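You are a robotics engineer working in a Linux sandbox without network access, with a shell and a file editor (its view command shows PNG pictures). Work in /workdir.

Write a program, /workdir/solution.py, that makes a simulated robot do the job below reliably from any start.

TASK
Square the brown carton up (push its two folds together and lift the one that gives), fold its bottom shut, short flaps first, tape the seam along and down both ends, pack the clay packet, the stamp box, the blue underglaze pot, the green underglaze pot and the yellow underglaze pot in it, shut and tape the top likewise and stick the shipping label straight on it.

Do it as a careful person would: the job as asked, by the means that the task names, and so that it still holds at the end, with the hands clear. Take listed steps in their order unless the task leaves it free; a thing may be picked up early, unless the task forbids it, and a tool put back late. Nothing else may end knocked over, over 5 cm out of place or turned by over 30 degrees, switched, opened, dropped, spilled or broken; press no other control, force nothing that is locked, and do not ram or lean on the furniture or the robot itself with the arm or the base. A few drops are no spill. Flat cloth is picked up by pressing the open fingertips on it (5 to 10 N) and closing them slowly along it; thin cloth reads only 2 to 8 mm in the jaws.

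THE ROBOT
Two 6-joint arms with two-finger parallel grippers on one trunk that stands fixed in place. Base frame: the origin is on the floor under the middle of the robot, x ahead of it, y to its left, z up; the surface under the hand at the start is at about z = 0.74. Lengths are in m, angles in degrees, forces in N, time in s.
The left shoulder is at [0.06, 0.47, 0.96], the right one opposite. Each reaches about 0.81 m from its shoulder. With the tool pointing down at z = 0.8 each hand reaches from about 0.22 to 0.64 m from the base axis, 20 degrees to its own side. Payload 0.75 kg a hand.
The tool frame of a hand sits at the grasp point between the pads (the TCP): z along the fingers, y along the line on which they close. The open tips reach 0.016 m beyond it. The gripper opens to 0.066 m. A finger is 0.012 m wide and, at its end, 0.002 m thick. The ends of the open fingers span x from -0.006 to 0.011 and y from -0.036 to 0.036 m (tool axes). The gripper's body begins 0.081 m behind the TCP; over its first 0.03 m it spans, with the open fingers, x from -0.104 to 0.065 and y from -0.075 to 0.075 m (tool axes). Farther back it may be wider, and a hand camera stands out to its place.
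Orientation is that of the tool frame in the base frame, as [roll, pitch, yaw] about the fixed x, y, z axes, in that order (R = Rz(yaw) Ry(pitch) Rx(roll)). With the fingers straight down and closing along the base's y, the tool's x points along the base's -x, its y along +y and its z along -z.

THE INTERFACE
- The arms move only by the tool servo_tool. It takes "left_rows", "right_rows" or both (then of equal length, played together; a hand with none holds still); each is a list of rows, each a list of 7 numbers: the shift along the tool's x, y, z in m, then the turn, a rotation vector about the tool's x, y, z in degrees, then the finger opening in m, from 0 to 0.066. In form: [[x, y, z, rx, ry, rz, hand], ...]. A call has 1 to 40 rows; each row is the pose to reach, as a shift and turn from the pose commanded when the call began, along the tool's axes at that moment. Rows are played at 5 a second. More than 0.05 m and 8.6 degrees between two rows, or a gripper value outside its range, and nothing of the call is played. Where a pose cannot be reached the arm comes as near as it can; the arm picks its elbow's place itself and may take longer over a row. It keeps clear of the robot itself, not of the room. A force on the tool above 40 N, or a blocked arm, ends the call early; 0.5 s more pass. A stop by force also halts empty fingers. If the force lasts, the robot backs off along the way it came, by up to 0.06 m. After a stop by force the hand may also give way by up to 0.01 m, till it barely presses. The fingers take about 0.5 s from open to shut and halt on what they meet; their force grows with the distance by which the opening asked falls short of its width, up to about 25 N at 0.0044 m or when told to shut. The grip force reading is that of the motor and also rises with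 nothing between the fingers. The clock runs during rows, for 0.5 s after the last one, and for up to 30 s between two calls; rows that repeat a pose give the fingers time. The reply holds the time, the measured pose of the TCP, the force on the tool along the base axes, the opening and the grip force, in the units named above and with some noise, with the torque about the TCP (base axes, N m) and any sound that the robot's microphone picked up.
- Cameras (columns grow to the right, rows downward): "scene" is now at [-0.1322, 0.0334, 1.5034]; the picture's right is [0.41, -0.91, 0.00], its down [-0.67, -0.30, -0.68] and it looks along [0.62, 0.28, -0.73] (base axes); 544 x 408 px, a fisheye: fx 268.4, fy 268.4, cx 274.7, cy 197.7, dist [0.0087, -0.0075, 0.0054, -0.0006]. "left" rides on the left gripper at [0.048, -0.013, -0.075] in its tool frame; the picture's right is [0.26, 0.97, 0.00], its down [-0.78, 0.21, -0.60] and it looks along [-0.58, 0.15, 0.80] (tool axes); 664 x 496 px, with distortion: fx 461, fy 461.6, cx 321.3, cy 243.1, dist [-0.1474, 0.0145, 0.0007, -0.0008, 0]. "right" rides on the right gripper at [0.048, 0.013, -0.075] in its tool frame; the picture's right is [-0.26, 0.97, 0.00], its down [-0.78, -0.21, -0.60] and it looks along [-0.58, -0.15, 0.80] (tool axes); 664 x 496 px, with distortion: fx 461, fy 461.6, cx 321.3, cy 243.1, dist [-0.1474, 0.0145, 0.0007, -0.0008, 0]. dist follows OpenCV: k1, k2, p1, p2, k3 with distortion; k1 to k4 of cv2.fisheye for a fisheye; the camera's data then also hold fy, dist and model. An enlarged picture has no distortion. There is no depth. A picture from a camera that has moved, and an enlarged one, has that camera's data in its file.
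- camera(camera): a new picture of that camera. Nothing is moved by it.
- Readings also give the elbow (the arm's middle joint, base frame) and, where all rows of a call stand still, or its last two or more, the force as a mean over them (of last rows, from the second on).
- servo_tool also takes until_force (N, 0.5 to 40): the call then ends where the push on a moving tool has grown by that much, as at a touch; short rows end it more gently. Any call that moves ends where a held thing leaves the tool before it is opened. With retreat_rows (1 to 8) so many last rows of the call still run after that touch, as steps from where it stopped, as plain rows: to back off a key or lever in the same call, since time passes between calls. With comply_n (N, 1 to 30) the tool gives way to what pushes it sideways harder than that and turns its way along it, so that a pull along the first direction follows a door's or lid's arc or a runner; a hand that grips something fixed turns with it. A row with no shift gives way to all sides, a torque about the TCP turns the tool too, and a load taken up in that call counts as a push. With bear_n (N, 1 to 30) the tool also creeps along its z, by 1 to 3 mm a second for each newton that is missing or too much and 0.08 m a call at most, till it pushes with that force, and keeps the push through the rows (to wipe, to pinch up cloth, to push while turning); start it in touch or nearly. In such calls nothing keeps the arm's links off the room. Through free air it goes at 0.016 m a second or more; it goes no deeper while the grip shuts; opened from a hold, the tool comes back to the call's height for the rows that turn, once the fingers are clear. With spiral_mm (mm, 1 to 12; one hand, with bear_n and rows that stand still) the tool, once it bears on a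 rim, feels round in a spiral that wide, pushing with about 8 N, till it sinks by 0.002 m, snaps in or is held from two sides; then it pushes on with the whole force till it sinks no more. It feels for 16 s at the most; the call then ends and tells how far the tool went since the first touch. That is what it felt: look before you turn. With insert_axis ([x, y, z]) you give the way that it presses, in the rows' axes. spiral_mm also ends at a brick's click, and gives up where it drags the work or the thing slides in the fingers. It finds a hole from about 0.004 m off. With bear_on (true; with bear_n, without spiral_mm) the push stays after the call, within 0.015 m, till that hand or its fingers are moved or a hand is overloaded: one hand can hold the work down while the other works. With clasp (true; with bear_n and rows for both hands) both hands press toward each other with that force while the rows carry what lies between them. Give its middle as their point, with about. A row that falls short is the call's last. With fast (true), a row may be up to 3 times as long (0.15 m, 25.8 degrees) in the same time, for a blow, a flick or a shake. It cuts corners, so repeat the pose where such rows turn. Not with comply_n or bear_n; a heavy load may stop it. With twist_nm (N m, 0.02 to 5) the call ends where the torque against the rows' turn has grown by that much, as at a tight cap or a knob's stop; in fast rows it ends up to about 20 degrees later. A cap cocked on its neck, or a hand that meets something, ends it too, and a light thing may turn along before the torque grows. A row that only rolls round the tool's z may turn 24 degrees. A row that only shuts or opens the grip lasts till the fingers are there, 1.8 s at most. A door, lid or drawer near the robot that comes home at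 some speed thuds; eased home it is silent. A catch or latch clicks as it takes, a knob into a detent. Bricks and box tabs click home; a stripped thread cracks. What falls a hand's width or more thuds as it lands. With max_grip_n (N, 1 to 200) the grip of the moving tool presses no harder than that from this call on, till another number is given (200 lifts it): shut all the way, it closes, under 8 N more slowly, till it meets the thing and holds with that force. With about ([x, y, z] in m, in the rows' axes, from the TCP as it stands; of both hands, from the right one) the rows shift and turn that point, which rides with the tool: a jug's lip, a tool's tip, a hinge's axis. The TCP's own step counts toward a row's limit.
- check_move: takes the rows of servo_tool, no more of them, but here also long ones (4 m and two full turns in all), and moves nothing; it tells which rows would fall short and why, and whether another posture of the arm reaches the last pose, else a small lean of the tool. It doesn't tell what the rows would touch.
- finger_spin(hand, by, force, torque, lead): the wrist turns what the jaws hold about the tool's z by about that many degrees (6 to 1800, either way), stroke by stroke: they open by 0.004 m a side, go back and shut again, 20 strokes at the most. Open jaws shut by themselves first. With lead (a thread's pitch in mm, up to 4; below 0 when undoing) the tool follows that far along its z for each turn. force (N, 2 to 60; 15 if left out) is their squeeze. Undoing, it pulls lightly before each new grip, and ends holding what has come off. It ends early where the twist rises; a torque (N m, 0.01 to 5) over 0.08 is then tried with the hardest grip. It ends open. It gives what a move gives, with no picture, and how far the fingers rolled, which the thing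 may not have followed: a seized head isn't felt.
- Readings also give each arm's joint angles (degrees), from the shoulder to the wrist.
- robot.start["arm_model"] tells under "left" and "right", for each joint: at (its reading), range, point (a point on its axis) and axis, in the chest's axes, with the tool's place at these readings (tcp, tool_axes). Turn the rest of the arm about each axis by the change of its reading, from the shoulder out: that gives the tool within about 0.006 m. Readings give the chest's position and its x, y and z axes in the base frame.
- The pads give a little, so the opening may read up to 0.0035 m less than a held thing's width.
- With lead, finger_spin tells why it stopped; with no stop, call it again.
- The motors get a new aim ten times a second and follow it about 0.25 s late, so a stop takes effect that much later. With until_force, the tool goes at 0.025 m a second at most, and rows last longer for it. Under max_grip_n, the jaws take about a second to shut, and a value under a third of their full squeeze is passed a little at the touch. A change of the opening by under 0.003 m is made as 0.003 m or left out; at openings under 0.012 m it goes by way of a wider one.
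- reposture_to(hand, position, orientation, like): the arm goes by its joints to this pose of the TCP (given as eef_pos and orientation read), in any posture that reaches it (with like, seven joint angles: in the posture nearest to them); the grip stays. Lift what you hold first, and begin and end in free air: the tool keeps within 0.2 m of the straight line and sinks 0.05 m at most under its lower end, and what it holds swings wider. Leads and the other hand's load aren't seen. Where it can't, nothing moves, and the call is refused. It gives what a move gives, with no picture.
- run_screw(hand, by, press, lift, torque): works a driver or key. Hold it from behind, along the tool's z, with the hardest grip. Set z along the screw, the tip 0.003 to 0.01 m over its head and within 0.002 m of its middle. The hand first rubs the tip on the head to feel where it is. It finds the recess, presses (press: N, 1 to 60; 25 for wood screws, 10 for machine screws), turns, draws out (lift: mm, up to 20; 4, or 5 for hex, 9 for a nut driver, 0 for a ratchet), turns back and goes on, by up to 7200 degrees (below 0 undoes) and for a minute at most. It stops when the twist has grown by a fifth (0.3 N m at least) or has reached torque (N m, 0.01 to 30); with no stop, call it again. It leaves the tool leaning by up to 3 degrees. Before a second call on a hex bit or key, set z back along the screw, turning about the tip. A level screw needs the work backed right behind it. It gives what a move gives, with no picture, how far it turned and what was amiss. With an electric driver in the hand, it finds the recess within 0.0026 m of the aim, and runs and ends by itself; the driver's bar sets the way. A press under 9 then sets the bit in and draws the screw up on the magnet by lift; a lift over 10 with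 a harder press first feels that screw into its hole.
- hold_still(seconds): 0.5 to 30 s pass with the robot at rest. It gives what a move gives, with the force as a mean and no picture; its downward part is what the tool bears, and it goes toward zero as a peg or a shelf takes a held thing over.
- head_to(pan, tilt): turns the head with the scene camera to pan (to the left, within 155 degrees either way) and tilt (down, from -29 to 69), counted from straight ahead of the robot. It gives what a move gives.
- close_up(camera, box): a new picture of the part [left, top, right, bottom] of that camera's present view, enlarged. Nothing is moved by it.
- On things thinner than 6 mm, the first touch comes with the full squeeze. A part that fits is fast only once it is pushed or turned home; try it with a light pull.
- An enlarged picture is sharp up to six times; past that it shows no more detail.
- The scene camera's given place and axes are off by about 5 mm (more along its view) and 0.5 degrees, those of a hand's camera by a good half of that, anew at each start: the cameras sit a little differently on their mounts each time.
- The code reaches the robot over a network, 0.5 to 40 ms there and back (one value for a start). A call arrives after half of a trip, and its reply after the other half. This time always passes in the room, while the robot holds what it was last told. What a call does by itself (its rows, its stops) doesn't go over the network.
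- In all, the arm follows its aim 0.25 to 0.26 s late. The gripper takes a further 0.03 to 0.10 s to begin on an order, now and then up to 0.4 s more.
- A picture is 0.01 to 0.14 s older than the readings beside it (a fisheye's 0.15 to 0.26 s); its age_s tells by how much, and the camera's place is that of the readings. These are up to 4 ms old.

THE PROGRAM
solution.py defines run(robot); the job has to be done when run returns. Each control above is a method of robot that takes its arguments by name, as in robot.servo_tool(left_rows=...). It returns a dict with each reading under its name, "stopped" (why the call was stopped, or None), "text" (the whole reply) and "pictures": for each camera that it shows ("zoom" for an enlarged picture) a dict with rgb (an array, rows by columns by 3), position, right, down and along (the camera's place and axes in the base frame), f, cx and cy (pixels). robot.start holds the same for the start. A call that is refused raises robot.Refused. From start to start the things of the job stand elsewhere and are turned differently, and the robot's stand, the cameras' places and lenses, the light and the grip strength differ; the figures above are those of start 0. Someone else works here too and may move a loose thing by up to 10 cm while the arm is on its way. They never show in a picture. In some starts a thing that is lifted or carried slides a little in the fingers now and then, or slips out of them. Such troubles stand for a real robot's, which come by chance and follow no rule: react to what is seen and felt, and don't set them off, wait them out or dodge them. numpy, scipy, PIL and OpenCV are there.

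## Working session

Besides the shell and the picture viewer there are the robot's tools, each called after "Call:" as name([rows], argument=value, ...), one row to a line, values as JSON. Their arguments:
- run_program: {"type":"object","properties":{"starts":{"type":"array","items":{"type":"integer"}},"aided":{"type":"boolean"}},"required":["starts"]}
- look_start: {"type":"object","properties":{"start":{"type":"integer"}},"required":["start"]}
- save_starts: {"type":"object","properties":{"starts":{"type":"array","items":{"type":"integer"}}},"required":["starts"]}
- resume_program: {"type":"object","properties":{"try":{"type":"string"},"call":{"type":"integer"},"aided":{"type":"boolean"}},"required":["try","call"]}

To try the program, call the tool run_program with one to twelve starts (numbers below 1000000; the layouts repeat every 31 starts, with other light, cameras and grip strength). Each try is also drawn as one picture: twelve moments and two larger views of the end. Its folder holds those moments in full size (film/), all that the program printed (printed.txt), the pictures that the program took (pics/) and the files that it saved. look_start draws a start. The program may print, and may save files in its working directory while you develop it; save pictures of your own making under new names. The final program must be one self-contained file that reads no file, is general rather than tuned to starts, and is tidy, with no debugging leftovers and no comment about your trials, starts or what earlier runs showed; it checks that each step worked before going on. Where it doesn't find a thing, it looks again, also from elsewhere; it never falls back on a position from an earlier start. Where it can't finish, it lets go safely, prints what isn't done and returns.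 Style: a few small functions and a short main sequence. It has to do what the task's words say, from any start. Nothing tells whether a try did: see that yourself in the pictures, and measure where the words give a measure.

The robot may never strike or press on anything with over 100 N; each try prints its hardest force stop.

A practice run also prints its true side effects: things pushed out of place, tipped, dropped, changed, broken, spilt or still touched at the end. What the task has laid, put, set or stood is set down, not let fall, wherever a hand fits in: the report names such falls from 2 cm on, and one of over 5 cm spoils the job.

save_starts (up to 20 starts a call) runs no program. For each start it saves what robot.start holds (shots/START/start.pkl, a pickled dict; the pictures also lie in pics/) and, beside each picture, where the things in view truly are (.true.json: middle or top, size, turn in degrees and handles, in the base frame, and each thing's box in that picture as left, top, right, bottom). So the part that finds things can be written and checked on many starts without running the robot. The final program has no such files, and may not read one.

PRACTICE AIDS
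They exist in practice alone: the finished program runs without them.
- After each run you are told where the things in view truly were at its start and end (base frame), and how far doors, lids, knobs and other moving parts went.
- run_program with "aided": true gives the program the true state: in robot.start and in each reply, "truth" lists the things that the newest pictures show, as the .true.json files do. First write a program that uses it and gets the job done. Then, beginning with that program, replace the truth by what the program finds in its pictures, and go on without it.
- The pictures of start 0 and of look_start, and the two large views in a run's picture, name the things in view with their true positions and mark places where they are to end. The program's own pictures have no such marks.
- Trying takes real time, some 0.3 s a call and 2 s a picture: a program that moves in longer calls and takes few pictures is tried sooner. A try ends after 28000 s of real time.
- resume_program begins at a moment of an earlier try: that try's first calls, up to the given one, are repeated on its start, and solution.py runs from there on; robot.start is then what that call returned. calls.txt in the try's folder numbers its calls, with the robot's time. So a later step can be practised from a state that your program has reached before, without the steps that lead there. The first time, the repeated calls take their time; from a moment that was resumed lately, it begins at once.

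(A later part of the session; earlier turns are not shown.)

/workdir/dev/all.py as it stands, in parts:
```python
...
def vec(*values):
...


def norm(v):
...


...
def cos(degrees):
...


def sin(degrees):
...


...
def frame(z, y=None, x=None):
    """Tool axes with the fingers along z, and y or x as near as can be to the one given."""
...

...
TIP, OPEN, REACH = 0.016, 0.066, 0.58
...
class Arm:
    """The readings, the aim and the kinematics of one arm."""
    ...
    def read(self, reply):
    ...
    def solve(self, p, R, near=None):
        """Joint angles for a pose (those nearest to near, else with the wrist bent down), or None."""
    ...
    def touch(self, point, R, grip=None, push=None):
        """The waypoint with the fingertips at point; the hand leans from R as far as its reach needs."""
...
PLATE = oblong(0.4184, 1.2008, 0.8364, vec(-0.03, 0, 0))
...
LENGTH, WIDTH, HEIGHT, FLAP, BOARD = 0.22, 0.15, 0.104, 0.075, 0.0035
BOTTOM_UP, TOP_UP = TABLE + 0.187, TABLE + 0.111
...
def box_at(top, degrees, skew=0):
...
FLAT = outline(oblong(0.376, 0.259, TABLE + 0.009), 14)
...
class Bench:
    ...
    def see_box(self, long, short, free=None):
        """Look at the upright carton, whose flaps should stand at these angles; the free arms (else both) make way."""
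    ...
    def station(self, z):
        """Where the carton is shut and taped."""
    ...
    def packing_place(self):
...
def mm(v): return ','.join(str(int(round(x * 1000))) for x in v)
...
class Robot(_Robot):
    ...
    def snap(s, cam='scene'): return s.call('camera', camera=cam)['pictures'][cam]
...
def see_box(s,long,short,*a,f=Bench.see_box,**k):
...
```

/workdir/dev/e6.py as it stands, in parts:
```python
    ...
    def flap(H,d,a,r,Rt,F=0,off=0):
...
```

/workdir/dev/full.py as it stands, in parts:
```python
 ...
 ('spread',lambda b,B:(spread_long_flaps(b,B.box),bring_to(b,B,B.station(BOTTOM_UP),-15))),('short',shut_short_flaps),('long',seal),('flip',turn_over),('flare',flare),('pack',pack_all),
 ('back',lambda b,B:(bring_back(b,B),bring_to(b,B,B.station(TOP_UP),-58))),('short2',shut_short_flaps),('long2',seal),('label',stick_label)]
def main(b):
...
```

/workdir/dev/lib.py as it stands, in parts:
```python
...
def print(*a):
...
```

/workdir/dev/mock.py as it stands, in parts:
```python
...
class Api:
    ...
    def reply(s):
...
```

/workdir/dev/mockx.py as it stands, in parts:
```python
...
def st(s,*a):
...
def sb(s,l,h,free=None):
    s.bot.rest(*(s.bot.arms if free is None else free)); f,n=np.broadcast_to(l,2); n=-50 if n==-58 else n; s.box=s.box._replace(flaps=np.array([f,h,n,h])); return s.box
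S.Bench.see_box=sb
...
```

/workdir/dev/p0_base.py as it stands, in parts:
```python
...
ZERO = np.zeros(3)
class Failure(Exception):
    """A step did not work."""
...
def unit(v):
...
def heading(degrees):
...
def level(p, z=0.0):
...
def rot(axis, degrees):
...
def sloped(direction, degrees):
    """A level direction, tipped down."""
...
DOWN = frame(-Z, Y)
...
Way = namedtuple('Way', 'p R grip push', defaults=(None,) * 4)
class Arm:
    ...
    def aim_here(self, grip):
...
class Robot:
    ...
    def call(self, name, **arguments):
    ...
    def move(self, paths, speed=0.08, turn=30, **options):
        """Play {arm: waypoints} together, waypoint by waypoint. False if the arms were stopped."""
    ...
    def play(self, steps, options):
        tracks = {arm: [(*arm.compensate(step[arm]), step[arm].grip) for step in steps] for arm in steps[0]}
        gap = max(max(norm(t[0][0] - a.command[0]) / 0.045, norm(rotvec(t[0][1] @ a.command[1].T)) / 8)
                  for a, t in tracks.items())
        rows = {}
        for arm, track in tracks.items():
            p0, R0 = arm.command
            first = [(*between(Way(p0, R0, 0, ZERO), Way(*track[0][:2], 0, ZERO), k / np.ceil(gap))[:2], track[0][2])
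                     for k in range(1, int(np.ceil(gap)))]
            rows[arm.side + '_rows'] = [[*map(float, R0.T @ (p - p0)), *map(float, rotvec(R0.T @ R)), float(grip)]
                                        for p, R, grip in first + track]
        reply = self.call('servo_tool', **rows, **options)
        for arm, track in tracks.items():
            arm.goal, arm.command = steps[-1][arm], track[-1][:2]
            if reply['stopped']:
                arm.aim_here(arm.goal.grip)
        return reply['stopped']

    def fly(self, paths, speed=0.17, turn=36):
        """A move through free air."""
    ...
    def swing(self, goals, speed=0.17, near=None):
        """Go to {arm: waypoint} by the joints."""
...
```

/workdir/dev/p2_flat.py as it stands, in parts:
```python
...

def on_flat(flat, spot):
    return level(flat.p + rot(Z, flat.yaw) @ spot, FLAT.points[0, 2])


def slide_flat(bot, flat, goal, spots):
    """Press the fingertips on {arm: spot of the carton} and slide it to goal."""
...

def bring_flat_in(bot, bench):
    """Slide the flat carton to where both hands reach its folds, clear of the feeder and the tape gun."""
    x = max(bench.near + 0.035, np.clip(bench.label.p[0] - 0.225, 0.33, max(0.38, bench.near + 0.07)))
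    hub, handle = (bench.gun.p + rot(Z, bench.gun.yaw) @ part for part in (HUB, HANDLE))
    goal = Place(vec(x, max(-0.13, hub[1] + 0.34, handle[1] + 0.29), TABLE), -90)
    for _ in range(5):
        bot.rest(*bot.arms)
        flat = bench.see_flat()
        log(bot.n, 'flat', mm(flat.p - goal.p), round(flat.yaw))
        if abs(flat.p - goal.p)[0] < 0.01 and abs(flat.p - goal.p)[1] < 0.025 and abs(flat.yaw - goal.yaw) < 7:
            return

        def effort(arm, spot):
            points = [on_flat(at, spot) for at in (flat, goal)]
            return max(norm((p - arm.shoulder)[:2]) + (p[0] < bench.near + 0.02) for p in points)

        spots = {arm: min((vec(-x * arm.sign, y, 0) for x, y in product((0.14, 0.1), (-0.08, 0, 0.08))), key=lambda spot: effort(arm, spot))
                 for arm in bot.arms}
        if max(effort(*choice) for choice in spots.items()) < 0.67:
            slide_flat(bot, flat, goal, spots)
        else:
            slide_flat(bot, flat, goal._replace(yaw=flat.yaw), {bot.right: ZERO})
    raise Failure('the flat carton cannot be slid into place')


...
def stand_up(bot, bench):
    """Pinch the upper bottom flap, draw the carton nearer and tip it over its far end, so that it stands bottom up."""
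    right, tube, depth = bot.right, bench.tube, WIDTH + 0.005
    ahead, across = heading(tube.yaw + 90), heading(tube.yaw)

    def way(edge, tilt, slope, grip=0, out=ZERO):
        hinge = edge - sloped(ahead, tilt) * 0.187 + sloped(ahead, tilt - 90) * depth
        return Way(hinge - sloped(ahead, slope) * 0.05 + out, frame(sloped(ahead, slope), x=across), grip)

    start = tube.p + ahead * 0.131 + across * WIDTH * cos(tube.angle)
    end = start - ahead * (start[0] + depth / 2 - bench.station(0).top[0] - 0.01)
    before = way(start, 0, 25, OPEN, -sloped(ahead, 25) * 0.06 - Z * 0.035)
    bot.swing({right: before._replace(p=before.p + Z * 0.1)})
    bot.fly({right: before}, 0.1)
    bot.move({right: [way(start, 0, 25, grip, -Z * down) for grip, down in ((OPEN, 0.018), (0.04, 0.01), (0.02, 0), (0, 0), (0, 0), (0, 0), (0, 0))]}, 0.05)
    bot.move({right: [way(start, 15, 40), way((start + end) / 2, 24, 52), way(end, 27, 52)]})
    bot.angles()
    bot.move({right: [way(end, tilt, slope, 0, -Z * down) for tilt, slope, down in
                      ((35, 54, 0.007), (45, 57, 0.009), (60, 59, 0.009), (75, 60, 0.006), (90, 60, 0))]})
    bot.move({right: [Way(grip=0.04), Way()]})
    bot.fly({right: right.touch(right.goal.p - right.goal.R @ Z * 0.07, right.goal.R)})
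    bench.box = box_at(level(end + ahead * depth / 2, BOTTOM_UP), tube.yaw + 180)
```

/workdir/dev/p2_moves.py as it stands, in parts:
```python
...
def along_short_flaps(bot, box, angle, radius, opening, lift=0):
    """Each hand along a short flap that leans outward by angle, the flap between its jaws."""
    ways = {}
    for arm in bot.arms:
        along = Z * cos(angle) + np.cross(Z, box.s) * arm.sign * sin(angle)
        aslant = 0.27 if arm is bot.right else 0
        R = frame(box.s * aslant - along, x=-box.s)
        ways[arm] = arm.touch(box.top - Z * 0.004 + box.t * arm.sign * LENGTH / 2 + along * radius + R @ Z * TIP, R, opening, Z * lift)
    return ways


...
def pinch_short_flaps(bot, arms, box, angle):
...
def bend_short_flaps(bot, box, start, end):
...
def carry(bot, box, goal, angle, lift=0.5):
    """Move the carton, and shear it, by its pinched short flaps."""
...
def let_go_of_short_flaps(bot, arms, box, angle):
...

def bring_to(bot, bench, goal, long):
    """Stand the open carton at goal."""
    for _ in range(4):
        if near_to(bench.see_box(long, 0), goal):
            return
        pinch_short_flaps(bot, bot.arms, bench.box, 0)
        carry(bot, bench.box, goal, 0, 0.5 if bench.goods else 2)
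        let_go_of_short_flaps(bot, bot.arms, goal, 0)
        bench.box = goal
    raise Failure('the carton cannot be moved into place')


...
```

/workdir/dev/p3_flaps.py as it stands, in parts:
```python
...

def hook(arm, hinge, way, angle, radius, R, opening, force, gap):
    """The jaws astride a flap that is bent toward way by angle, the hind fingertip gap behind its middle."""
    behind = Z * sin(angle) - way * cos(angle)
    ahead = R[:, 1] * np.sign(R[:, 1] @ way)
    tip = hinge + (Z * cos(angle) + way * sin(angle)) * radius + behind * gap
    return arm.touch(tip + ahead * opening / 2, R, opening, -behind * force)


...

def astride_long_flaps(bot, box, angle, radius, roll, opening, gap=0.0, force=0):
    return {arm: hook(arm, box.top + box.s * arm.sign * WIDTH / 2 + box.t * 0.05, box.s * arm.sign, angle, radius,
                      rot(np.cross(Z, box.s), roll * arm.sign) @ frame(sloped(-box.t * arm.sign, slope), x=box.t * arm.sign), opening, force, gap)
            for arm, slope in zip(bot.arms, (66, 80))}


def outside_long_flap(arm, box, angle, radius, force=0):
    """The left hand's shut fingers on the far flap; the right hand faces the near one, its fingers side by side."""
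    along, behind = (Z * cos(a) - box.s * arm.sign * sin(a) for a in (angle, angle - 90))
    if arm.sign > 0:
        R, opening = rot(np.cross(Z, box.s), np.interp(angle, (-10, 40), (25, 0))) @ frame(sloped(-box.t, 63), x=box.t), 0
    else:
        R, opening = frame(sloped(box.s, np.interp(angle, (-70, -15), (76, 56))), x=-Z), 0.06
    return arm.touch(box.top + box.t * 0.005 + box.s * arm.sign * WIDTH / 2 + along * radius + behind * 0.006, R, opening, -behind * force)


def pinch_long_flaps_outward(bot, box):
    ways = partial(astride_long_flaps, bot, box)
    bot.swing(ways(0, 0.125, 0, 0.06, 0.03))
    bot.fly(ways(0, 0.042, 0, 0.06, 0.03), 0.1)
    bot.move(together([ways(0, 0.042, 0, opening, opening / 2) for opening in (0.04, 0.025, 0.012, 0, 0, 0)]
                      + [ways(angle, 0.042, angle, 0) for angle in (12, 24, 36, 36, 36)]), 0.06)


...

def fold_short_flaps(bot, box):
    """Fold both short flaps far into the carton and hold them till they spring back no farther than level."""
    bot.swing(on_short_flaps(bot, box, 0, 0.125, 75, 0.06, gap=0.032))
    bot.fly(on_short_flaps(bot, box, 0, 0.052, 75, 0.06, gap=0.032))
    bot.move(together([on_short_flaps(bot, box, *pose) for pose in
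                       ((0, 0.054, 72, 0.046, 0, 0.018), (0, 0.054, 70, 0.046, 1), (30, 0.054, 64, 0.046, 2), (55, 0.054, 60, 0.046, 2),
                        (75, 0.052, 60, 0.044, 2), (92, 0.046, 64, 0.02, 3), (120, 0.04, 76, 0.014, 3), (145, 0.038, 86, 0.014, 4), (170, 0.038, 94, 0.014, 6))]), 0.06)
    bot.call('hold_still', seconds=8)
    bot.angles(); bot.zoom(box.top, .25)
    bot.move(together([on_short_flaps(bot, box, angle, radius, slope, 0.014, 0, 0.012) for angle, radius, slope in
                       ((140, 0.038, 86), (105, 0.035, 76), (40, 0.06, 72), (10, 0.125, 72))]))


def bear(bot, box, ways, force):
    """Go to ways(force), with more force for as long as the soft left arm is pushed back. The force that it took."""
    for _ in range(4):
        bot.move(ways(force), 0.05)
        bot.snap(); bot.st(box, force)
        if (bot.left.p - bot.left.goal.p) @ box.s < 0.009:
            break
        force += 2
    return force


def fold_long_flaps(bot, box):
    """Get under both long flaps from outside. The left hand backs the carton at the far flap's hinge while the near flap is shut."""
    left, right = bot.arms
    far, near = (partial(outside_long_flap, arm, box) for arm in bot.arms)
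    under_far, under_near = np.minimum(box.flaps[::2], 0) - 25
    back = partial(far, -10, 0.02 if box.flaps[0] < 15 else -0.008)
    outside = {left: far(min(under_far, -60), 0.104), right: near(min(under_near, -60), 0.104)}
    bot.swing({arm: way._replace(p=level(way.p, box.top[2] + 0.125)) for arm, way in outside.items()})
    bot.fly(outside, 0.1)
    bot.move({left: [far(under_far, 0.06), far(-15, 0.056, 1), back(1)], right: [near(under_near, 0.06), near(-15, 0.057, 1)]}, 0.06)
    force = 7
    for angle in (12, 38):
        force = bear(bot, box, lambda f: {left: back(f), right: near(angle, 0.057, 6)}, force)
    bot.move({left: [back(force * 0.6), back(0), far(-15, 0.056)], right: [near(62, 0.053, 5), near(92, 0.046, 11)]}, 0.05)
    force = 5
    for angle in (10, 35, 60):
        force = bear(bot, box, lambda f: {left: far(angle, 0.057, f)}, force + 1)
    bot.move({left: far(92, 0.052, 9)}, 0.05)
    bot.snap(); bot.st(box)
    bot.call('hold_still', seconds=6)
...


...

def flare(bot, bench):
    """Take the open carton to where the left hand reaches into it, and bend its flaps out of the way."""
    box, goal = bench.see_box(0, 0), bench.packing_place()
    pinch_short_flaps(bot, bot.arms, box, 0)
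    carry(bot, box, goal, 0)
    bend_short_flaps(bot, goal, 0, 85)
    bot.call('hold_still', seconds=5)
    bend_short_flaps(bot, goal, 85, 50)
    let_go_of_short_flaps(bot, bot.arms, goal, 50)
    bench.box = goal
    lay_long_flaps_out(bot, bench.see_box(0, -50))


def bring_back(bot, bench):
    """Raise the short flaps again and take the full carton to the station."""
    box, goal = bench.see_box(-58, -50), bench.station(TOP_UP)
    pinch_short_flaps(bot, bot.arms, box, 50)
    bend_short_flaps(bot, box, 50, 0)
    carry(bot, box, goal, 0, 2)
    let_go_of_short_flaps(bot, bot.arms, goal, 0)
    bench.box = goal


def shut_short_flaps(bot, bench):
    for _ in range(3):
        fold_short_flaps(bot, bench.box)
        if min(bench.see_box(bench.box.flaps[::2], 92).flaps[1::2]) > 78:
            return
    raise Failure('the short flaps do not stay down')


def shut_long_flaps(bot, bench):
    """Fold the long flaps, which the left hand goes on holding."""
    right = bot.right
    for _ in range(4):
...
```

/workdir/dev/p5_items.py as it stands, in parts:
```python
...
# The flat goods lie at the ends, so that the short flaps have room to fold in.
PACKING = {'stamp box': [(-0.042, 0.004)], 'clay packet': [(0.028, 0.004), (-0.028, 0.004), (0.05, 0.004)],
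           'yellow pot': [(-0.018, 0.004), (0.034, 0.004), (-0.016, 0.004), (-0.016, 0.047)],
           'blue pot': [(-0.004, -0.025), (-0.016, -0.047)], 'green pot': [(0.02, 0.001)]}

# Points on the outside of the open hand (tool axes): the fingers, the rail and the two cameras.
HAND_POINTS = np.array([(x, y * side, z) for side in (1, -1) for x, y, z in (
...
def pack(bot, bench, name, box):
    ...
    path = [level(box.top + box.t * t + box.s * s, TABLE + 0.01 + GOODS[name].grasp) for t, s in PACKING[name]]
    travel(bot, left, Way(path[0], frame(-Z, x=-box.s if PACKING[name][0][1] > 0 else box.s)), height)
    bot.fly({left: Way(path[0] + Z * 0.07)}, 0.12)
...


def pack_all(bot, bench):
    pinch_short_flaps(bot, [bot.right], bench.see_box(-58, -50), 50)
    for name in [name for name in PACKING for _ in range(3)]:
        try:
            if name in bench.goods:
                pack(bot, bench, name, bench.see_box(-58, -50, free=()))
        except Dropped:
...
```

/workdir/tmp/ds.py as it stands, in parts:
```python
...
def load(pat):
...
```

View /workdir/tmp/m.png

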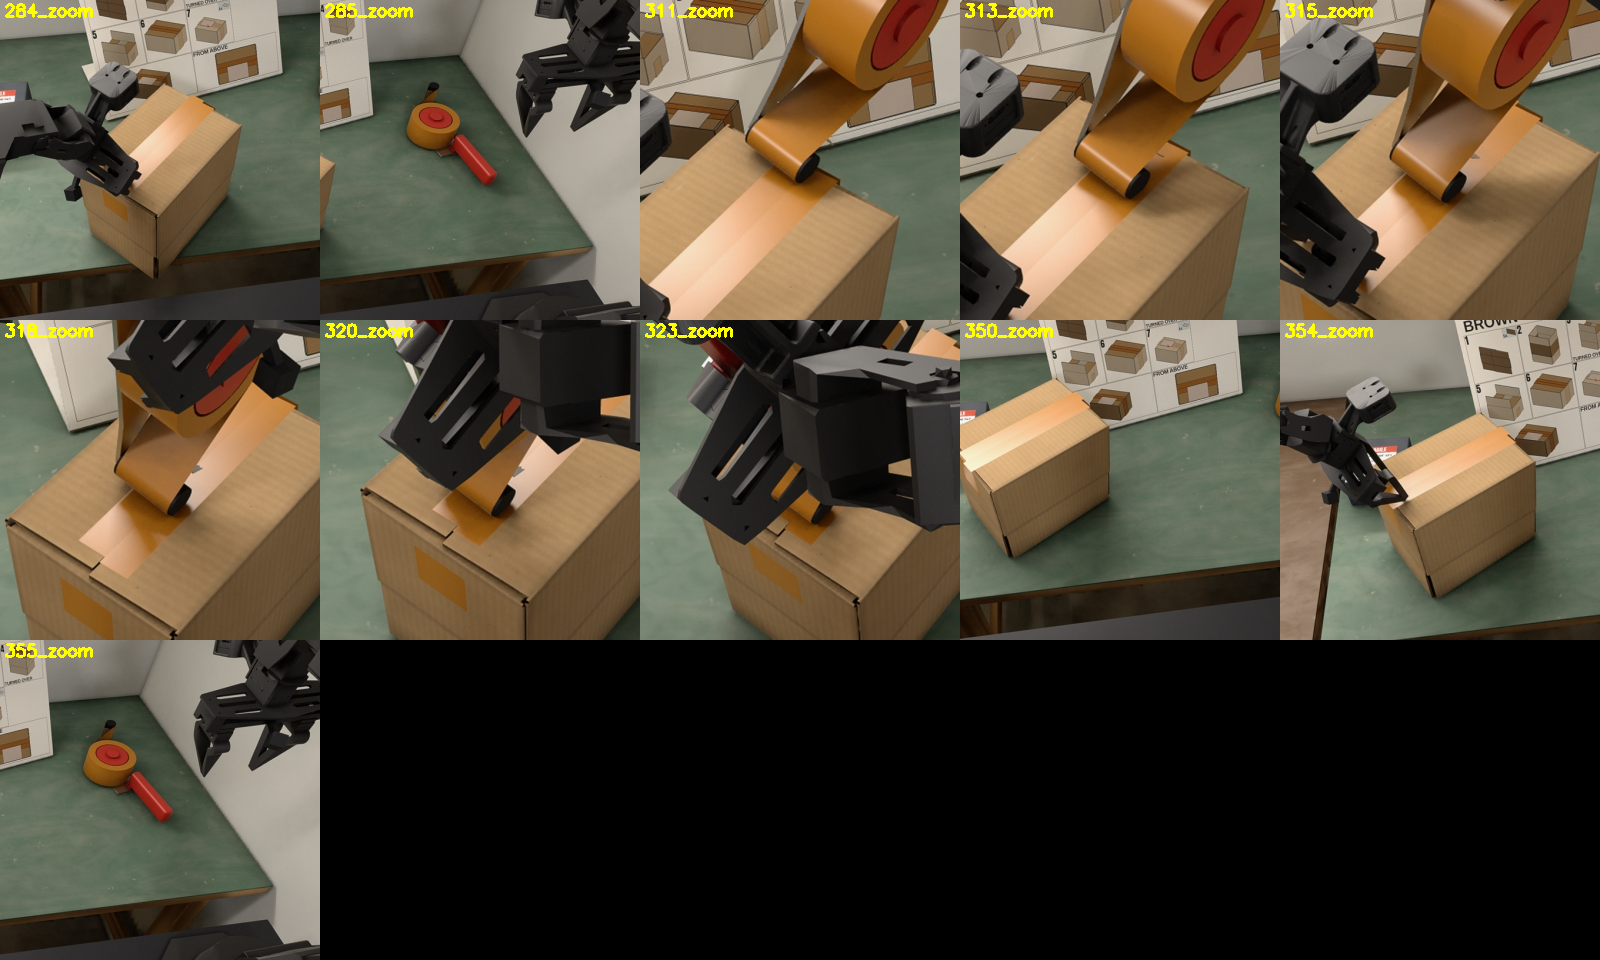

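```bash
cd /workdir; for s in 7 0; do sed -n '/## flare/,/## pack/p' runs/105_start$s/log.txt | grep -v score | cut -c1-150; done; ls runs/105_start7/pics | grep "scene.png" | cut -d_ -f1 | tr '\n' ' '
```

```text
## flare 224
227 box 383,-43,851 67 skew 2 err 1,-1 1,0 -2,1,2,-2 
238 box 355,61,851 88 skew 4 err 1,0 0,1 -1,-52,1,-50 lt=-48 rt=-48
 l:108,8,-54 L54,106,15 e-1,-1,-2 R41,-120,39 e11,-2,-3 bb=90 bt=-24 fb=90 ft=-12 lb=91 lt=-47 lw=87
 l:103,5,-51 r:-120,-34,-51 L44,95,17 e-11,-11,0 R38,-118,8 e33,-6,4 bb=90 bt=-16 fb=90 ft=-12 lb=91 lt=-47 lw=87
 l:103,24,-54 L51,126,32 e-11,-5,-10 R32,-99,-11 e29,-12,-13 bb=90 bt=-15 ft=-20 lb=90 lt=-47 lw=87 rb=93
 l:110,-15,-54 r:-111,-64,-54 L52,144,-18 e-10,-6,-9 R37,-139,-10 e10,-5,-12 bb=90 bt=-14 ft=-114 lb=90 lt=-47 lw=87 rb=93
## pack 252
## flare 244
247 box 416,-37,851 66 skew 2 err 1,0 1,0 -1,0,2,-1 
258 box 391,78,851 89 skew 4 err 1,2 0,1 -1,-50,3,-50 lt=-49
 l:102,6,-54 L53,106,17 e-1,-2,0 R39,-113,36 e18,-4,-6 bb=90 bt=-22 fb=90 ft=-13 lb=90 lt=-48 lw=87
 l:102,5,-53 L52,103,18 e-5,-3,1 R39,-117,19 e32,-3,15 bb=90 bt=-43 fb=90 ft=-13 lb=90 lt=-48 lw=87
 l:102,26,-47 L45,116,27 e-20,-13,-15 R45,-102,15 e25,1,13 bb=90 bt=-38 fb=90 ft=-16 lb=90 lt=-48 lw=87
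 l:91,34,-54 L32,128,2 e-25,-26,11 R35,-87,16 e61,-8,14 bb=90 bt=-38 fb=90 ft=-13 lb=90 lt=-48 lw=87
## pack 272
000 003 166 168 171 173 175 177 284 286 288 290 
```

```bash
cd /workdir; python3 - <<'E'
import cv2,glob,numpy as np
ims=[]
for s in (7,0):
    for f in sorted(glob.glob(f'runs/105_start{s}/pics/*scene.png'))[-4:]:
        im=cv2.imread(f)[110:290,150:390]; ims.append(cv2.resize(im,(400,300),interpolation=cv2.INTER_CUBIC))
cv2.imwrite('tmp/m.png',np.vstack([np.hstack(ims[:4]),np.hstack(ims[4:])]))
E
git log --oneline 2>/dev/null | head -3; grep -A16 "^def spread_long" runs/100_start5/solution.py; grep -A12 "^def flare" runs/100_start5/solution.py | tail -3; for s in 5 22 20; do sed -n '/## pack/,+3p' runs/100_start$s/log.txt | grep box | head -1; done
```

```text
def spread_long_flaps(bot, box, wide):
    """Pinch both long flaps and bend them outward; to spread them wide, press them on with the inner fingers."""
    ways = partial(astride_long_flaps, bot, box)
    bot.swing(ways(0, 0.125, 0, 0.06, 0.03))
    bot.fly(ways(0, 0.042, 0, 0.06, 0.03), 0.1)
    bot.move(together([ways(0, 0.042, 0, opening, opening / 2) for opening in (0.04, 0.025, 0.012, 0, 0, 0)]
                      + [ways(angle, 0.042, angle, 0) for angle in (12, 24, 36, 36, 36)]), 0.06)
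    bot.snap(); bot.st(box); log('  ', *bot.arms); bot.zoom(box.top, .25)
    if wide:
        bot.move(together([ways(*pose) for pose in ((36, 0.045, 30, 0.02, 0, 2), (40, 0.052, 15, 0.048, 0, 5), (60, 0.055, 0, 0.048, 0, 5),
                                                    (82, 0.055, 0, 0.048, 0, 6), (106, 0.052, 0, 0.048, 0, 6))]), 0.06)
        bot.call('hold_still', seconds=5)
        bot.snap(); bot.st(box); log('  ', *bot.arms); bot.zoom(box.top, .25)
        back = ((80, 0.055, 0, 0.05, 0.006, 3), (52, 0.056, 0, 0.05, 0.018), (30, 0.125, 0, 0.05, 0.018))
    else:
        back = ((18, 0.042, 18, 0), (16, 0.042, 16, 0.03, 0.015), (16, 0.042, 16, 0.06, 0.03), (12, 0.125, 12, 0.06, 0.03))
    bot.fly(together([ways(*pose) for pose in back]), 0.1)
    spread_long_flaps(bot, bench.see_box(0, -50), wide=True)


258 box 321,64,851 87 skew 3 err 3,2 0,0 -69,-50,-15,-51 lt=-48 rt=-47
248 box 362,59,851 90 skew 2 err 3,2 0,0 -77,-51,-66,-52 lt=-49 rt=-48
265 box 362,60,851 90 skew 2 err 3,3 1,-1 -65,-51,-74,-51 lt=-49 rt=-47
```

View /workdir/tmp/m.png

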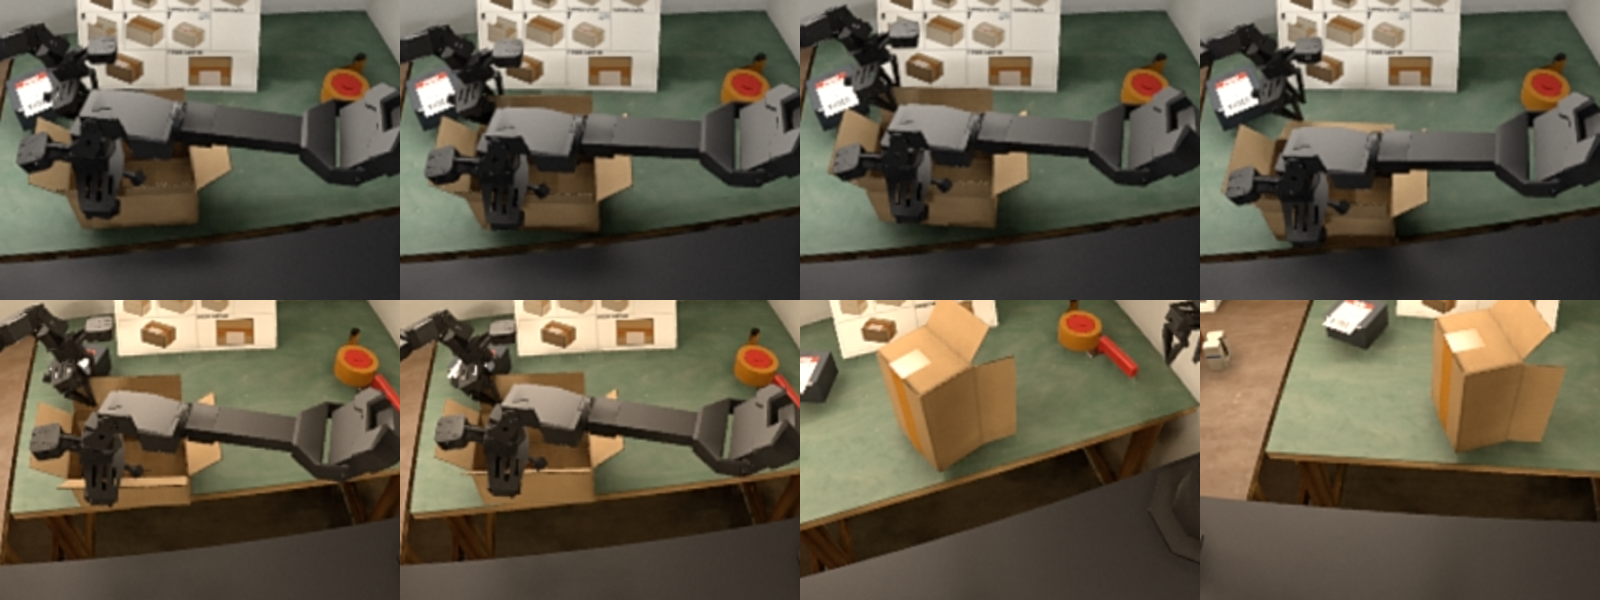

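```bash
cd /workdir; cat > tmp/lk.py <<'E'
import pickle
for f in('p0_base','p1_sight'): exec(open(f'dev/{f}.py').read())
def ii(v): return ','.join(str(int(round(x))) for x in v)
a=Arm('right',pickle.load(open('shots/0/start.pkl','rb')))
for asl in(.27,0,-.15):
  for x,y in((.32,.06),(.36,.06),(.41,.09)):
    box=box_at(vec(x,y,TOP_UP),90); o=[]
    for angle in(0,30,50,70,85):
        along=Z*cos(angle)-np.cross(Z,box.s)*sin(angle); R=frame(box.s*asl-along,x=-box.s)
        w=a.touch(box.top-Z*.004-box.t*LENGTH/2+along*.055+R@Z*TIP,R); o.append(ii(a.solve(w.p,w.R)[3:])+('*' if norm(w.R-R)>.01 else ''))
    print(asl,x,*o)
E
python3 tmp/lk.py; sed -n '/## open/,$p' runs/105_start12/log.txt | grep flat | cut -c1-60;  sed -n '/## open/,$p' runs/105_start21/log.txt | grep -v "^   !.*heard" | cut -c1-170
```

```text
0.27 0.32 -15,63,70 11,21,50 120,20,-59 142,54,-82 144,78,-86
0.27 0.36 -14,65,65 16,23,41 107,22,-49 134,52,-77 139,75,-82
0.27 0.41 -13,72,60 16,29,40 91,23,-33 128,47,-69 136,68,-75
0 0.32 0,74,58 33,38,26 83,36,-29 113,57,-65 121,77,-77
0 0.36 0,77,54 32,42,23 77,39,-24 107,57,-59 116,76,-72
0 0.41 0,83,52* 29,49,26 70,41,-15 102,55,-50 114,72,-63
-0.15 0.32 7,81,54 37,49,21 74,46,-22 100,62,-56 109,78,-71
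-0.15 0.36 7,85,51 36,53,20 69,49,-19 95,63,-51 105,78,-66
-0.15 0.41 7,85,50* 33,60,23 64,52,-10 91,62,-42 103,75,-56
86 flat 143,-182,0 -64
93 flat 6,-7,0 -31
100 flat 8,-2,0 -31
107 flat 7,-3,0 -31
114 flat 6,-2,0 -31
FAILURE the flat carton cannot be slid into place [('main', 
## open 83
86 flat 144,-207,0 -88
93 flat 6,1,0 -58
100 flat 6,-8,0 -82
107 flat 6,0,0 -89
   ! 111 open_carton>lift_fold stopped in row 4 (right hand): the force on the tool passed its limit at 40 N (the readings are from after the stop); the commanded pose is
111 L p326,71,754 e0,0,0 r0,0,0 f2,-4,0 w0 q50,36,106,42,24,13 | R p346,-335,757 e0,0,0 r0,0,0 f0,1,0 w50 q4,26,135,69,39,-149 |
118 tube 336,-16,740 -89,2
119 flat 10,46,0 -89
126 flat 4,-7,0 -91
137 tube 330,-46,740 -92,37 err -3,0 -1,3
   T bb=0 bt=0 bw=88 ft=0 lb=0 lt=0 lw=92 rb=0 ('331,-43,742', -90.0, 0) ('281,-44,819', -90.0, None)
149 tube 329,-54,740 -90,92 err 0,-1 0,1
## stand 149
   T bb=-53 bt=0 bw=86 fb=7 lb=0 lw=94 rb=0 rw=94 ('305,-54,819', -90.0, 7) ('247,-54,890', -90.0, None)
## bring 156
   score 0.037 -3,4,6,2
   score 0.039 -9,5,13,2
   score 0.035 -7,5,11,1
   score 0.043 1,2,4,3
   score 0.005 7,8,13,4
   score 0.054 2,4,31,2
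161 box 277,-64,927 96 skew -2 err -58,-10 0,6 2,4,31,2 
   score 0.063 0,6,17,4
   score 0.044 -3,12,18,4
   score 0.074 -1,7,18,4
168 box 272,-63,927 95 skew -2 err -63,-9 -1,5 -1,7,18,4 
   score 0.049 6,5,8,5
   score 0.018 3,60,11,2
   score 0.044 2,5,13,8
175 box 283,-74,927 95 skew -3 err -54,-13 0,8 6,5,8,5 
   score 0.059 4,6,10,3
   score 0.038 -4,118,16,5
   score 0.063 0,7,15,4
182 box 276,-64,927 94 skew -2 err -63,-8 -1,5 0,7,15,4 
FAILURE the carton cannot be moved into place [('main', 1900), ('<lambda>', 1891), ('bring_to', 1063)]
```

```bash
cd /workdir; python3 - <<'E'
def sub(f,a,b,c=1):
    s=open(f).read(); assert s.count(a)>=1,(f,a); open(f,'w').write(s.replace(a,b))
def block(f,a,b,new):
    s=open(f).read(); i=s.index(a); j=s.index(b,i+1) if b else len(s); open(f,'w').write(s[:i]+new+s[j:])
F='dev/p2_flat.py'
block(F,'def on_flat','def bring_flat_in','''def slide_flat(bot, flat, goal):
    """Press the right hand's spread fingertips on the carton's middle, and slide and turn it to goal."""
    right, shift = bot.right, goal.p - flat.p

    def way(share, force, rise=0.0):
        yaw = flat.yaw + (goal.yaw - flat.yaw) * share
        spot = flat.p + (shift + np.clip(shift / 2, -0.009, 0.009)) * share + heading(yaw + 90) * 0.025
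        return right.touch(level(spot, FLAT.points[0, 2] + rise), rot(Z, yaw + 90) @ DOWN, 0.05, -Z * force)

    bot.swing({right: way(0, 0, 0.14)})
    bot.fly({right: way(0, 0, 0.025)})
    bot.move({right: [way(share, 8) for share in np.linspace(0, 1, 9)]}, 0.07)
    bot.fly({right: [way(1, 0), way(1, 0, 0.14)]})


''')
block(F,'\n        def effort','    raise Failure(\'the flat carton cannot','        slide_flat(bot, flat, goal)\n')
sub(F,"    bot.move({right: [way(start, 15, 40), way((start + end) / 2, 24, 52), way(end, 27, 52)]})",
"    clear_of_plate = start - ahead * max(0, start[0] - PLATE[0, 0] - 0.26)\n    bot.move({right: [way(start, 15, 40), way(clear_of_plate, 28, 52), way(end, 30, 53)]})")
sub(F,"((35, 54, 0.007), (45","((37, 55, 0.007), (45")
F='dev/p2_moves.py'
sub(F,'''        aslant = 0.27 if arm is bot.right else 0
        R = frame(box.s * aslant - along, x=-box.s)
''','''        R = frame(-along, x=-box.s)
''')
F='dev/p3_flaps.py'
block(F,'def astride_long_flaps','def outside_long_flap','''def astride_long_flap(arm, box, angle, radius, roll, opening, gap=0.0, force=0):
    """The left hand on the far flap or the right one on the near flap, which is bent outward by angle."""
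    R = rot(np.cross(Z, box.s), roll * arm.sign) @ frame(sloped(-box.t * arm.sign, 73 - 7 * arm.sign), x=box.t * arm.sign)
    return hook(arm, box.top + box.s * arm.sign * WIDTH / 2 + box.t * 0.05, box.s * arm.sign, angle, radius, R, opening, force, gap)


''')
block(F,'def pinch_long_flaps_outward','def fold_short_flaps','''def bear(bot, ways, forces):
    """Go to ways(forces), adding to each hand's force for as long as its soft arm lags. The forces that it took."""
    for _ in range(4):
        bot.move(ways(*forces), 0.05)
        lags = np.array([(arm.goal.p - arm.p) @ unit(arm.goal.push + 1e-9) for arm in bot.arms])
        bot.snap(); bot.st(bot.bench.box, ii(forces) + ' ' + mm(lags))
        forces = np.clip(forces + np.clip(lags * 200, -3, 3), 1, 15)
        if lags.max() < 0.009:
            break
    return forces


def spread_long_flaps(bot, box):
    """Pinch both long flaps and bend them a little outward, so that the short ones pass between them."""
    def ways(*poses):
        return {arm: [astride_long_flap(arm, box, *pose) for pose in poses] for arm in bot.arms}

    bot.swing({arm: astride_long_flap(arm, box, 0, 0.125, 0, 0.06, 0.03) for arm in bot.arms})
    bot.fly(ways((0, 0.042, 0, 0.06, 0.03)), 0.1)
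    bot.move(ways(*[(0, 0.042, 0, opening, opening / 2) for opening in (0.04, 0.025, 0.012, 0, 0, 0)],
                  *[(angle, 0.042, angle, 0) for angle in (12, 24, 36, 36, 36)]), 0.06)
    bot.fly(ways((18, 0.042, 18, 0), (16, 0.042, 16, 0.03, 0.015), (16, 0.042, 16, 0.06, 0.03), (12, 0.125, 12, 0.06, 0.03)), 0.1)


def lay_far_flap_out(bot, box):
    """The right hand holds the carton by the root of the near flap, while the left one presses the far flap flat."""
    left, right = bot.arms
    far, near = (partial(astride_long_flap, arm, box) for arm in bot.arms)
    start, lean = -box.flaps[::2]

    def pressing(angle, force, backing):
        hold = near(lean, 0.016, lean, 0)._replace(push=-box.s * backing - Z * 5)
        return {left: far(angle, 0.053, 0, 0.048, 0, force), right: hold}

    bot.swing({left: far(0, 0.125, 0, 0.06, 0.015), right: near(lean, 0.125, lean, 0.05, 0.025)})
    bot.fly({left: far(start, 0.053, 0, 0.06, 0.018), right: near(lean, 0.016, lean, 0.05, 0.025)}, 0.1)
    bot.move({left: far(start, 0.053, 0, 0.048, 0.004), right: [near(lean, 0.016, lean, opening, opening / 2) for opening in (0.03, 0.015, 0, 0, 0)]}, 0.06)
    forces = vec(6, 6)
    for angle, share in ((36, 1), (54, 0.75), (72, 0.55), (88, 0.3), (104, 0)):
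        forces = bear(bot, partial(pressing, angle), forces * (1, share))
    bot.call('hold_still', seconds=5)
    bot.move({left: [far(80, 0.054, 0, 0.05, 0.006, 3), far(52, 0.056, 0, 0.05, 0.018)], right: pressing(0, 0, 0)[right]._replace(push=ZERO)}, 0.1)
    bot.move({right: [near(lean, 0.016, lean, opening, opening / 2) for opening in (0.02, 0.05, 0.05)]})
    bot.fly({left: far(30, 0.125, 0, 0.05, 0.018), right: near(lean, 0.125, lean, 0.05, 0.025)}, 0.1)


''')
block(F,'def bear(bot, box, ways, force)','def fold_long_flaps','')
block(F,'    force = 7\n','    bot.move({left: far(92','''    forces = vec(7, 6)
    for angle in (12, 38):
        forces = bear(bot, lambda backing, force: {left: back(backing), right: near(angle, 0.057, force)}, forces)
    bot.move({left: [back(forces[0] * 0.6), back(0), far(-15, 0.056)], right: [near(62, 0.053, 5), near(92, 0.046, 11)]}, 0.05)
    forces = vec(6, 0)
    for angle in (10, 35, 60):
        forces = bear(bot, lambda force, _: {left: far(angle, 0.057, force)}, forces)
''')
sub(F,'''        bot.move(ways(*forces), 0.05)
        lags = np.array([(arm.goal.p - arm.p) @ unit(arm.goal.push + 1e-9) for arm in bot.arms])''','''        goals = ways(*forces)
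        bot.move(goals, 0.05)
        lags = np.array([(goals[arm].p - arm.p) @ unit(goals[arm].push) if arm in goals else 0 for arm in bot.arms])''')
sub(F,'''    def pressing(angle, force, backing):
        hold = near(lean, 0.016, lean, 0)._replace(push=-box.s * backing - Z * 5)
        return {left: far(angle, 0.053, 0, 0.048, 0, force), right: hold}
''','''    def pressing(angle, force, _=0):
        backing = near(lean, 0.016, lean, 0)._replace(push=-box.s * force * cos(angle) - Z * 5)
        return {left: far(angle, 0.053, 0, 0.048, 0, force), right: backing}
''')
sub(F,'''    forces = vec(6, 6)
    for angle, share in ((36, 1), (54, 0.75), (72, 0.55), (88, 0.3), (104, 0)):
        forces = bear(bot, partial(pressing, angle), forces * (1, share))
''','''    forces = vec(7, 0)
    for angle in (36, 54, 72, 88, 104):
        forces = bear(bot, partial(pressing, angle), forces)
''')
sub(F,"right: pressing(0, 0, 0)[right]._replace(push=ZERO)}","right: Way(push=ZERO)}")
block(F,'def flare','def shut_short_flaps','''def flare(bot, bench):
    """Take the open carton to where the left hand reaches into it, and bend its flaps out of the way."""
    goal = bench.packing_place()
    bring_to(bot, bench, goal, 0)
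    spread_long_flaps(bot, bench.box)
    box = bench.see_box(-13, 0)
    for _ in range(3):
        lay_far_flap_out(bot, box)
        box = bench.see_box(LAID_OUT, 0)
        if box.flaps[0] < -48:
            break
    else:
        raise Failure('the far flap does not stay open')
    pinch_short_flaps(bot, bot.arms, box, 0)
    carry(bot, box, goal, 0)
    bend_short_flaps(bot, goal, 0, 85)
    bot.call('hold_still', seconds=5)
    bend_short_flaps(bot, goal, 85, 50)
    let_go_of_short_flaps(bot, [bot.left], goal, 50)
    bench.box = goal


def bring_back(bot, bench):
    """Raise the short flaps again and take the full carton to the station."""
    box, goal = bench.see_box(LAID_OUT, -50), bench.station(TOP_UP)
    pinch_short_flaps(bot, bot.arms, box, 50)
    bend_short_flaps(bot, box, 50, 0)
    carry(bot, box, goal, 0, 2)
    let_go_of_short_flaps(bot, bot.arms, goal, 0)
    bench.box = goal
    bring_to(bot, bench, goal, LAID_OUT, -12)


''')
sub(F,'def hook(','# The angles at which the far and the near flap stand while the carton is packed.\nLAID_OUT = (-62, -13)\n\n\ndef hook(')
sub('dev/p2_moves.py','def bring_to(bot, bench, goal, long):','def bring_to(bot, bench, goal, long, short=0):')
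sub('dev/p2_moves.py','bench.see_box(long, 0), goal','bench.see_box(long, short), goal')
sub('dev/p2_moves.py','''        pinch_short_flaps(bot, bot.arms, bench.box, 0)
        carry(bot, bench.box, goal, 0, 0.5 if bench.goods else 2)
        let_go_of_short_flaps(bot, bot.arms, goal, 0)''','''        pinch_short_flaps(bot, bot.arms, bench.box, -short)
        carry(bot, bench.box, goal, -short, 0.5 if bench.goods else 2)
        let_go_of_short_flaps(bot, bot.arms, goal, -short)''')
sub('dev/full.py',"('back',lambda b,B:(bring_back(b,B),bring_to(b,B,B.station(TOP_UP),-58)))","('back',bring_back)")
F='dev/p5_items.py'
block(F,'PACKING = {','# Points on','''PACKING = {'stamp box': [(-0.042, 0.016)], 'clay packet': [(0.028, 0.016), (-0.028, 0.016), (0.05, 0.016)],
           'yellow pot': [(-0.018, 0.016), (0.034, 0.016), (0.025, 0.049)],
           'blue pot': [(-0.024, 0.008), (-0.036, 0.016), (-0.026, 0.045)], 'green pot': [(0, 0)]}

''')
sub(F,"frame(-Z, x=-box.s if PACKING[name][0][1] > 0 else box.s)","frame(-Z, x=-box.s)")
sub(F,"    pinch_short_flaps(bot, [bot.right], bench.see_box(-58, -50), 50)\n","")
sub(F,"bench.see_box(-58, -50, free=())","bench.see_box(LAID_OUT, -50, free=())")
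sub(F,"def pack_all(bot, bench):\n",'def pack_all(bot, bench):\n    """The left hand packs, while the right one holds the carton by a flap."""\n')
sub('dev/p0_base.py','''            if reply['stopped']:
                arm.aim_here(arm.goal.grip)
''','''            if reply['stopped']:
                arm.aim_here(arm.goal.grip)
            elif abs(arm.q[3] - arm.goal_q[3]) > 120:
                arm.goal_q = arm.q
''')
E
sed -i 's/^def slide(bot,flat,goal,spots.*/def slide(bot,flat,goal,f=S.__dict__.setdefault("slide0",S.slide_flat)): f(bot,flat,goal); bot.bench.flat=goal/' dev/mockx.py; sed -i 's/ n=-50 if n==-58 else n;//' dev/mockx.py; dev/f.sh - -; (dev/k.sh 0,12,21 > tmp/k1 & dev/k.sh 10,20,7 > tmp/k2; wait); cat tmp/k1 tmp/k2; grep -n "servo_tool" runs/105_start2/calls.txt | sed -n '1p' | cut -c1-100; awk '$1>=284 && $1<=304' runs/105_start2/calls.txt | cut -c1-60 | tr '\n' ';'
```

```text
ok 0:838s 12:862s 21:867s
ok 10:805s 20:848s 7:811s
1:1 1.0 s servo_tool
284 577.9 s servo_tool;285 579.0 s servo_tool;286 580.4 s servo_tool;287 581.3 s servo_tool;288 582.3 s servo_tool;289 583.5 s servo_tool;290 585.8 s servo_tool;291 587.5 s servo_tool;292 588.7 s servo_tool;293 590.6 s servo_tool;294 593.5 s servo_tool;295 596.8 s servo_tool;296 603.9 s servo_tool;297 604.8 s servo_tool;298 607.3 s servo_tool;299 612.5 s servo_tool;300 614.7 s servo_tool;301 616.0 s servo_tool;302 617.4 s servo_tool;303 623.3 s servo_tool;304 623.3 s close_up;
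```

```bash
cd /workdir; ls; ls dev; wc -l dev/p?_*.py dev/full.py solution.py
```

```text
__pycache__
dev
pics
runs
shots
solution.py
start0
tmp
all.py
b.sh
dbg.py
e1.py
e10.py
e11.py
e12.py
e13.py
e14.py
e15.py
e16.py
e17.py
e18.py
e19.py
e2.py
e20.py
e21.py
e22.py
e23.py
e3.py
e4.py
e5.py
e6.py
e7.py
e8.py
e9.py
f.sh
fm.py
full.py
gunlib.py
k.sh
l.sh
lib.py
m.py
mock.py
mockx.py
old
p0_base.py
p1_sight.py
p2_flat.py
p2_moves.py
p3_flaps.py
p4_tape.py
p5_items.py
p6_label.py
s.py
t.sh
x10.py
x10_ok.py
   355 dev/p0_base.py
   488 dev/p1_sight.py
   147 dev/p2_flat.py
   100 dev/p2_moves.py
   190 dev/p3_flaps.py
   186 dev/p4_tape.py
   203 dev/p5_items.py
    92 dev/p6_label.py
    10 dev/full.py
  1909 solution.py
  3680 total
```

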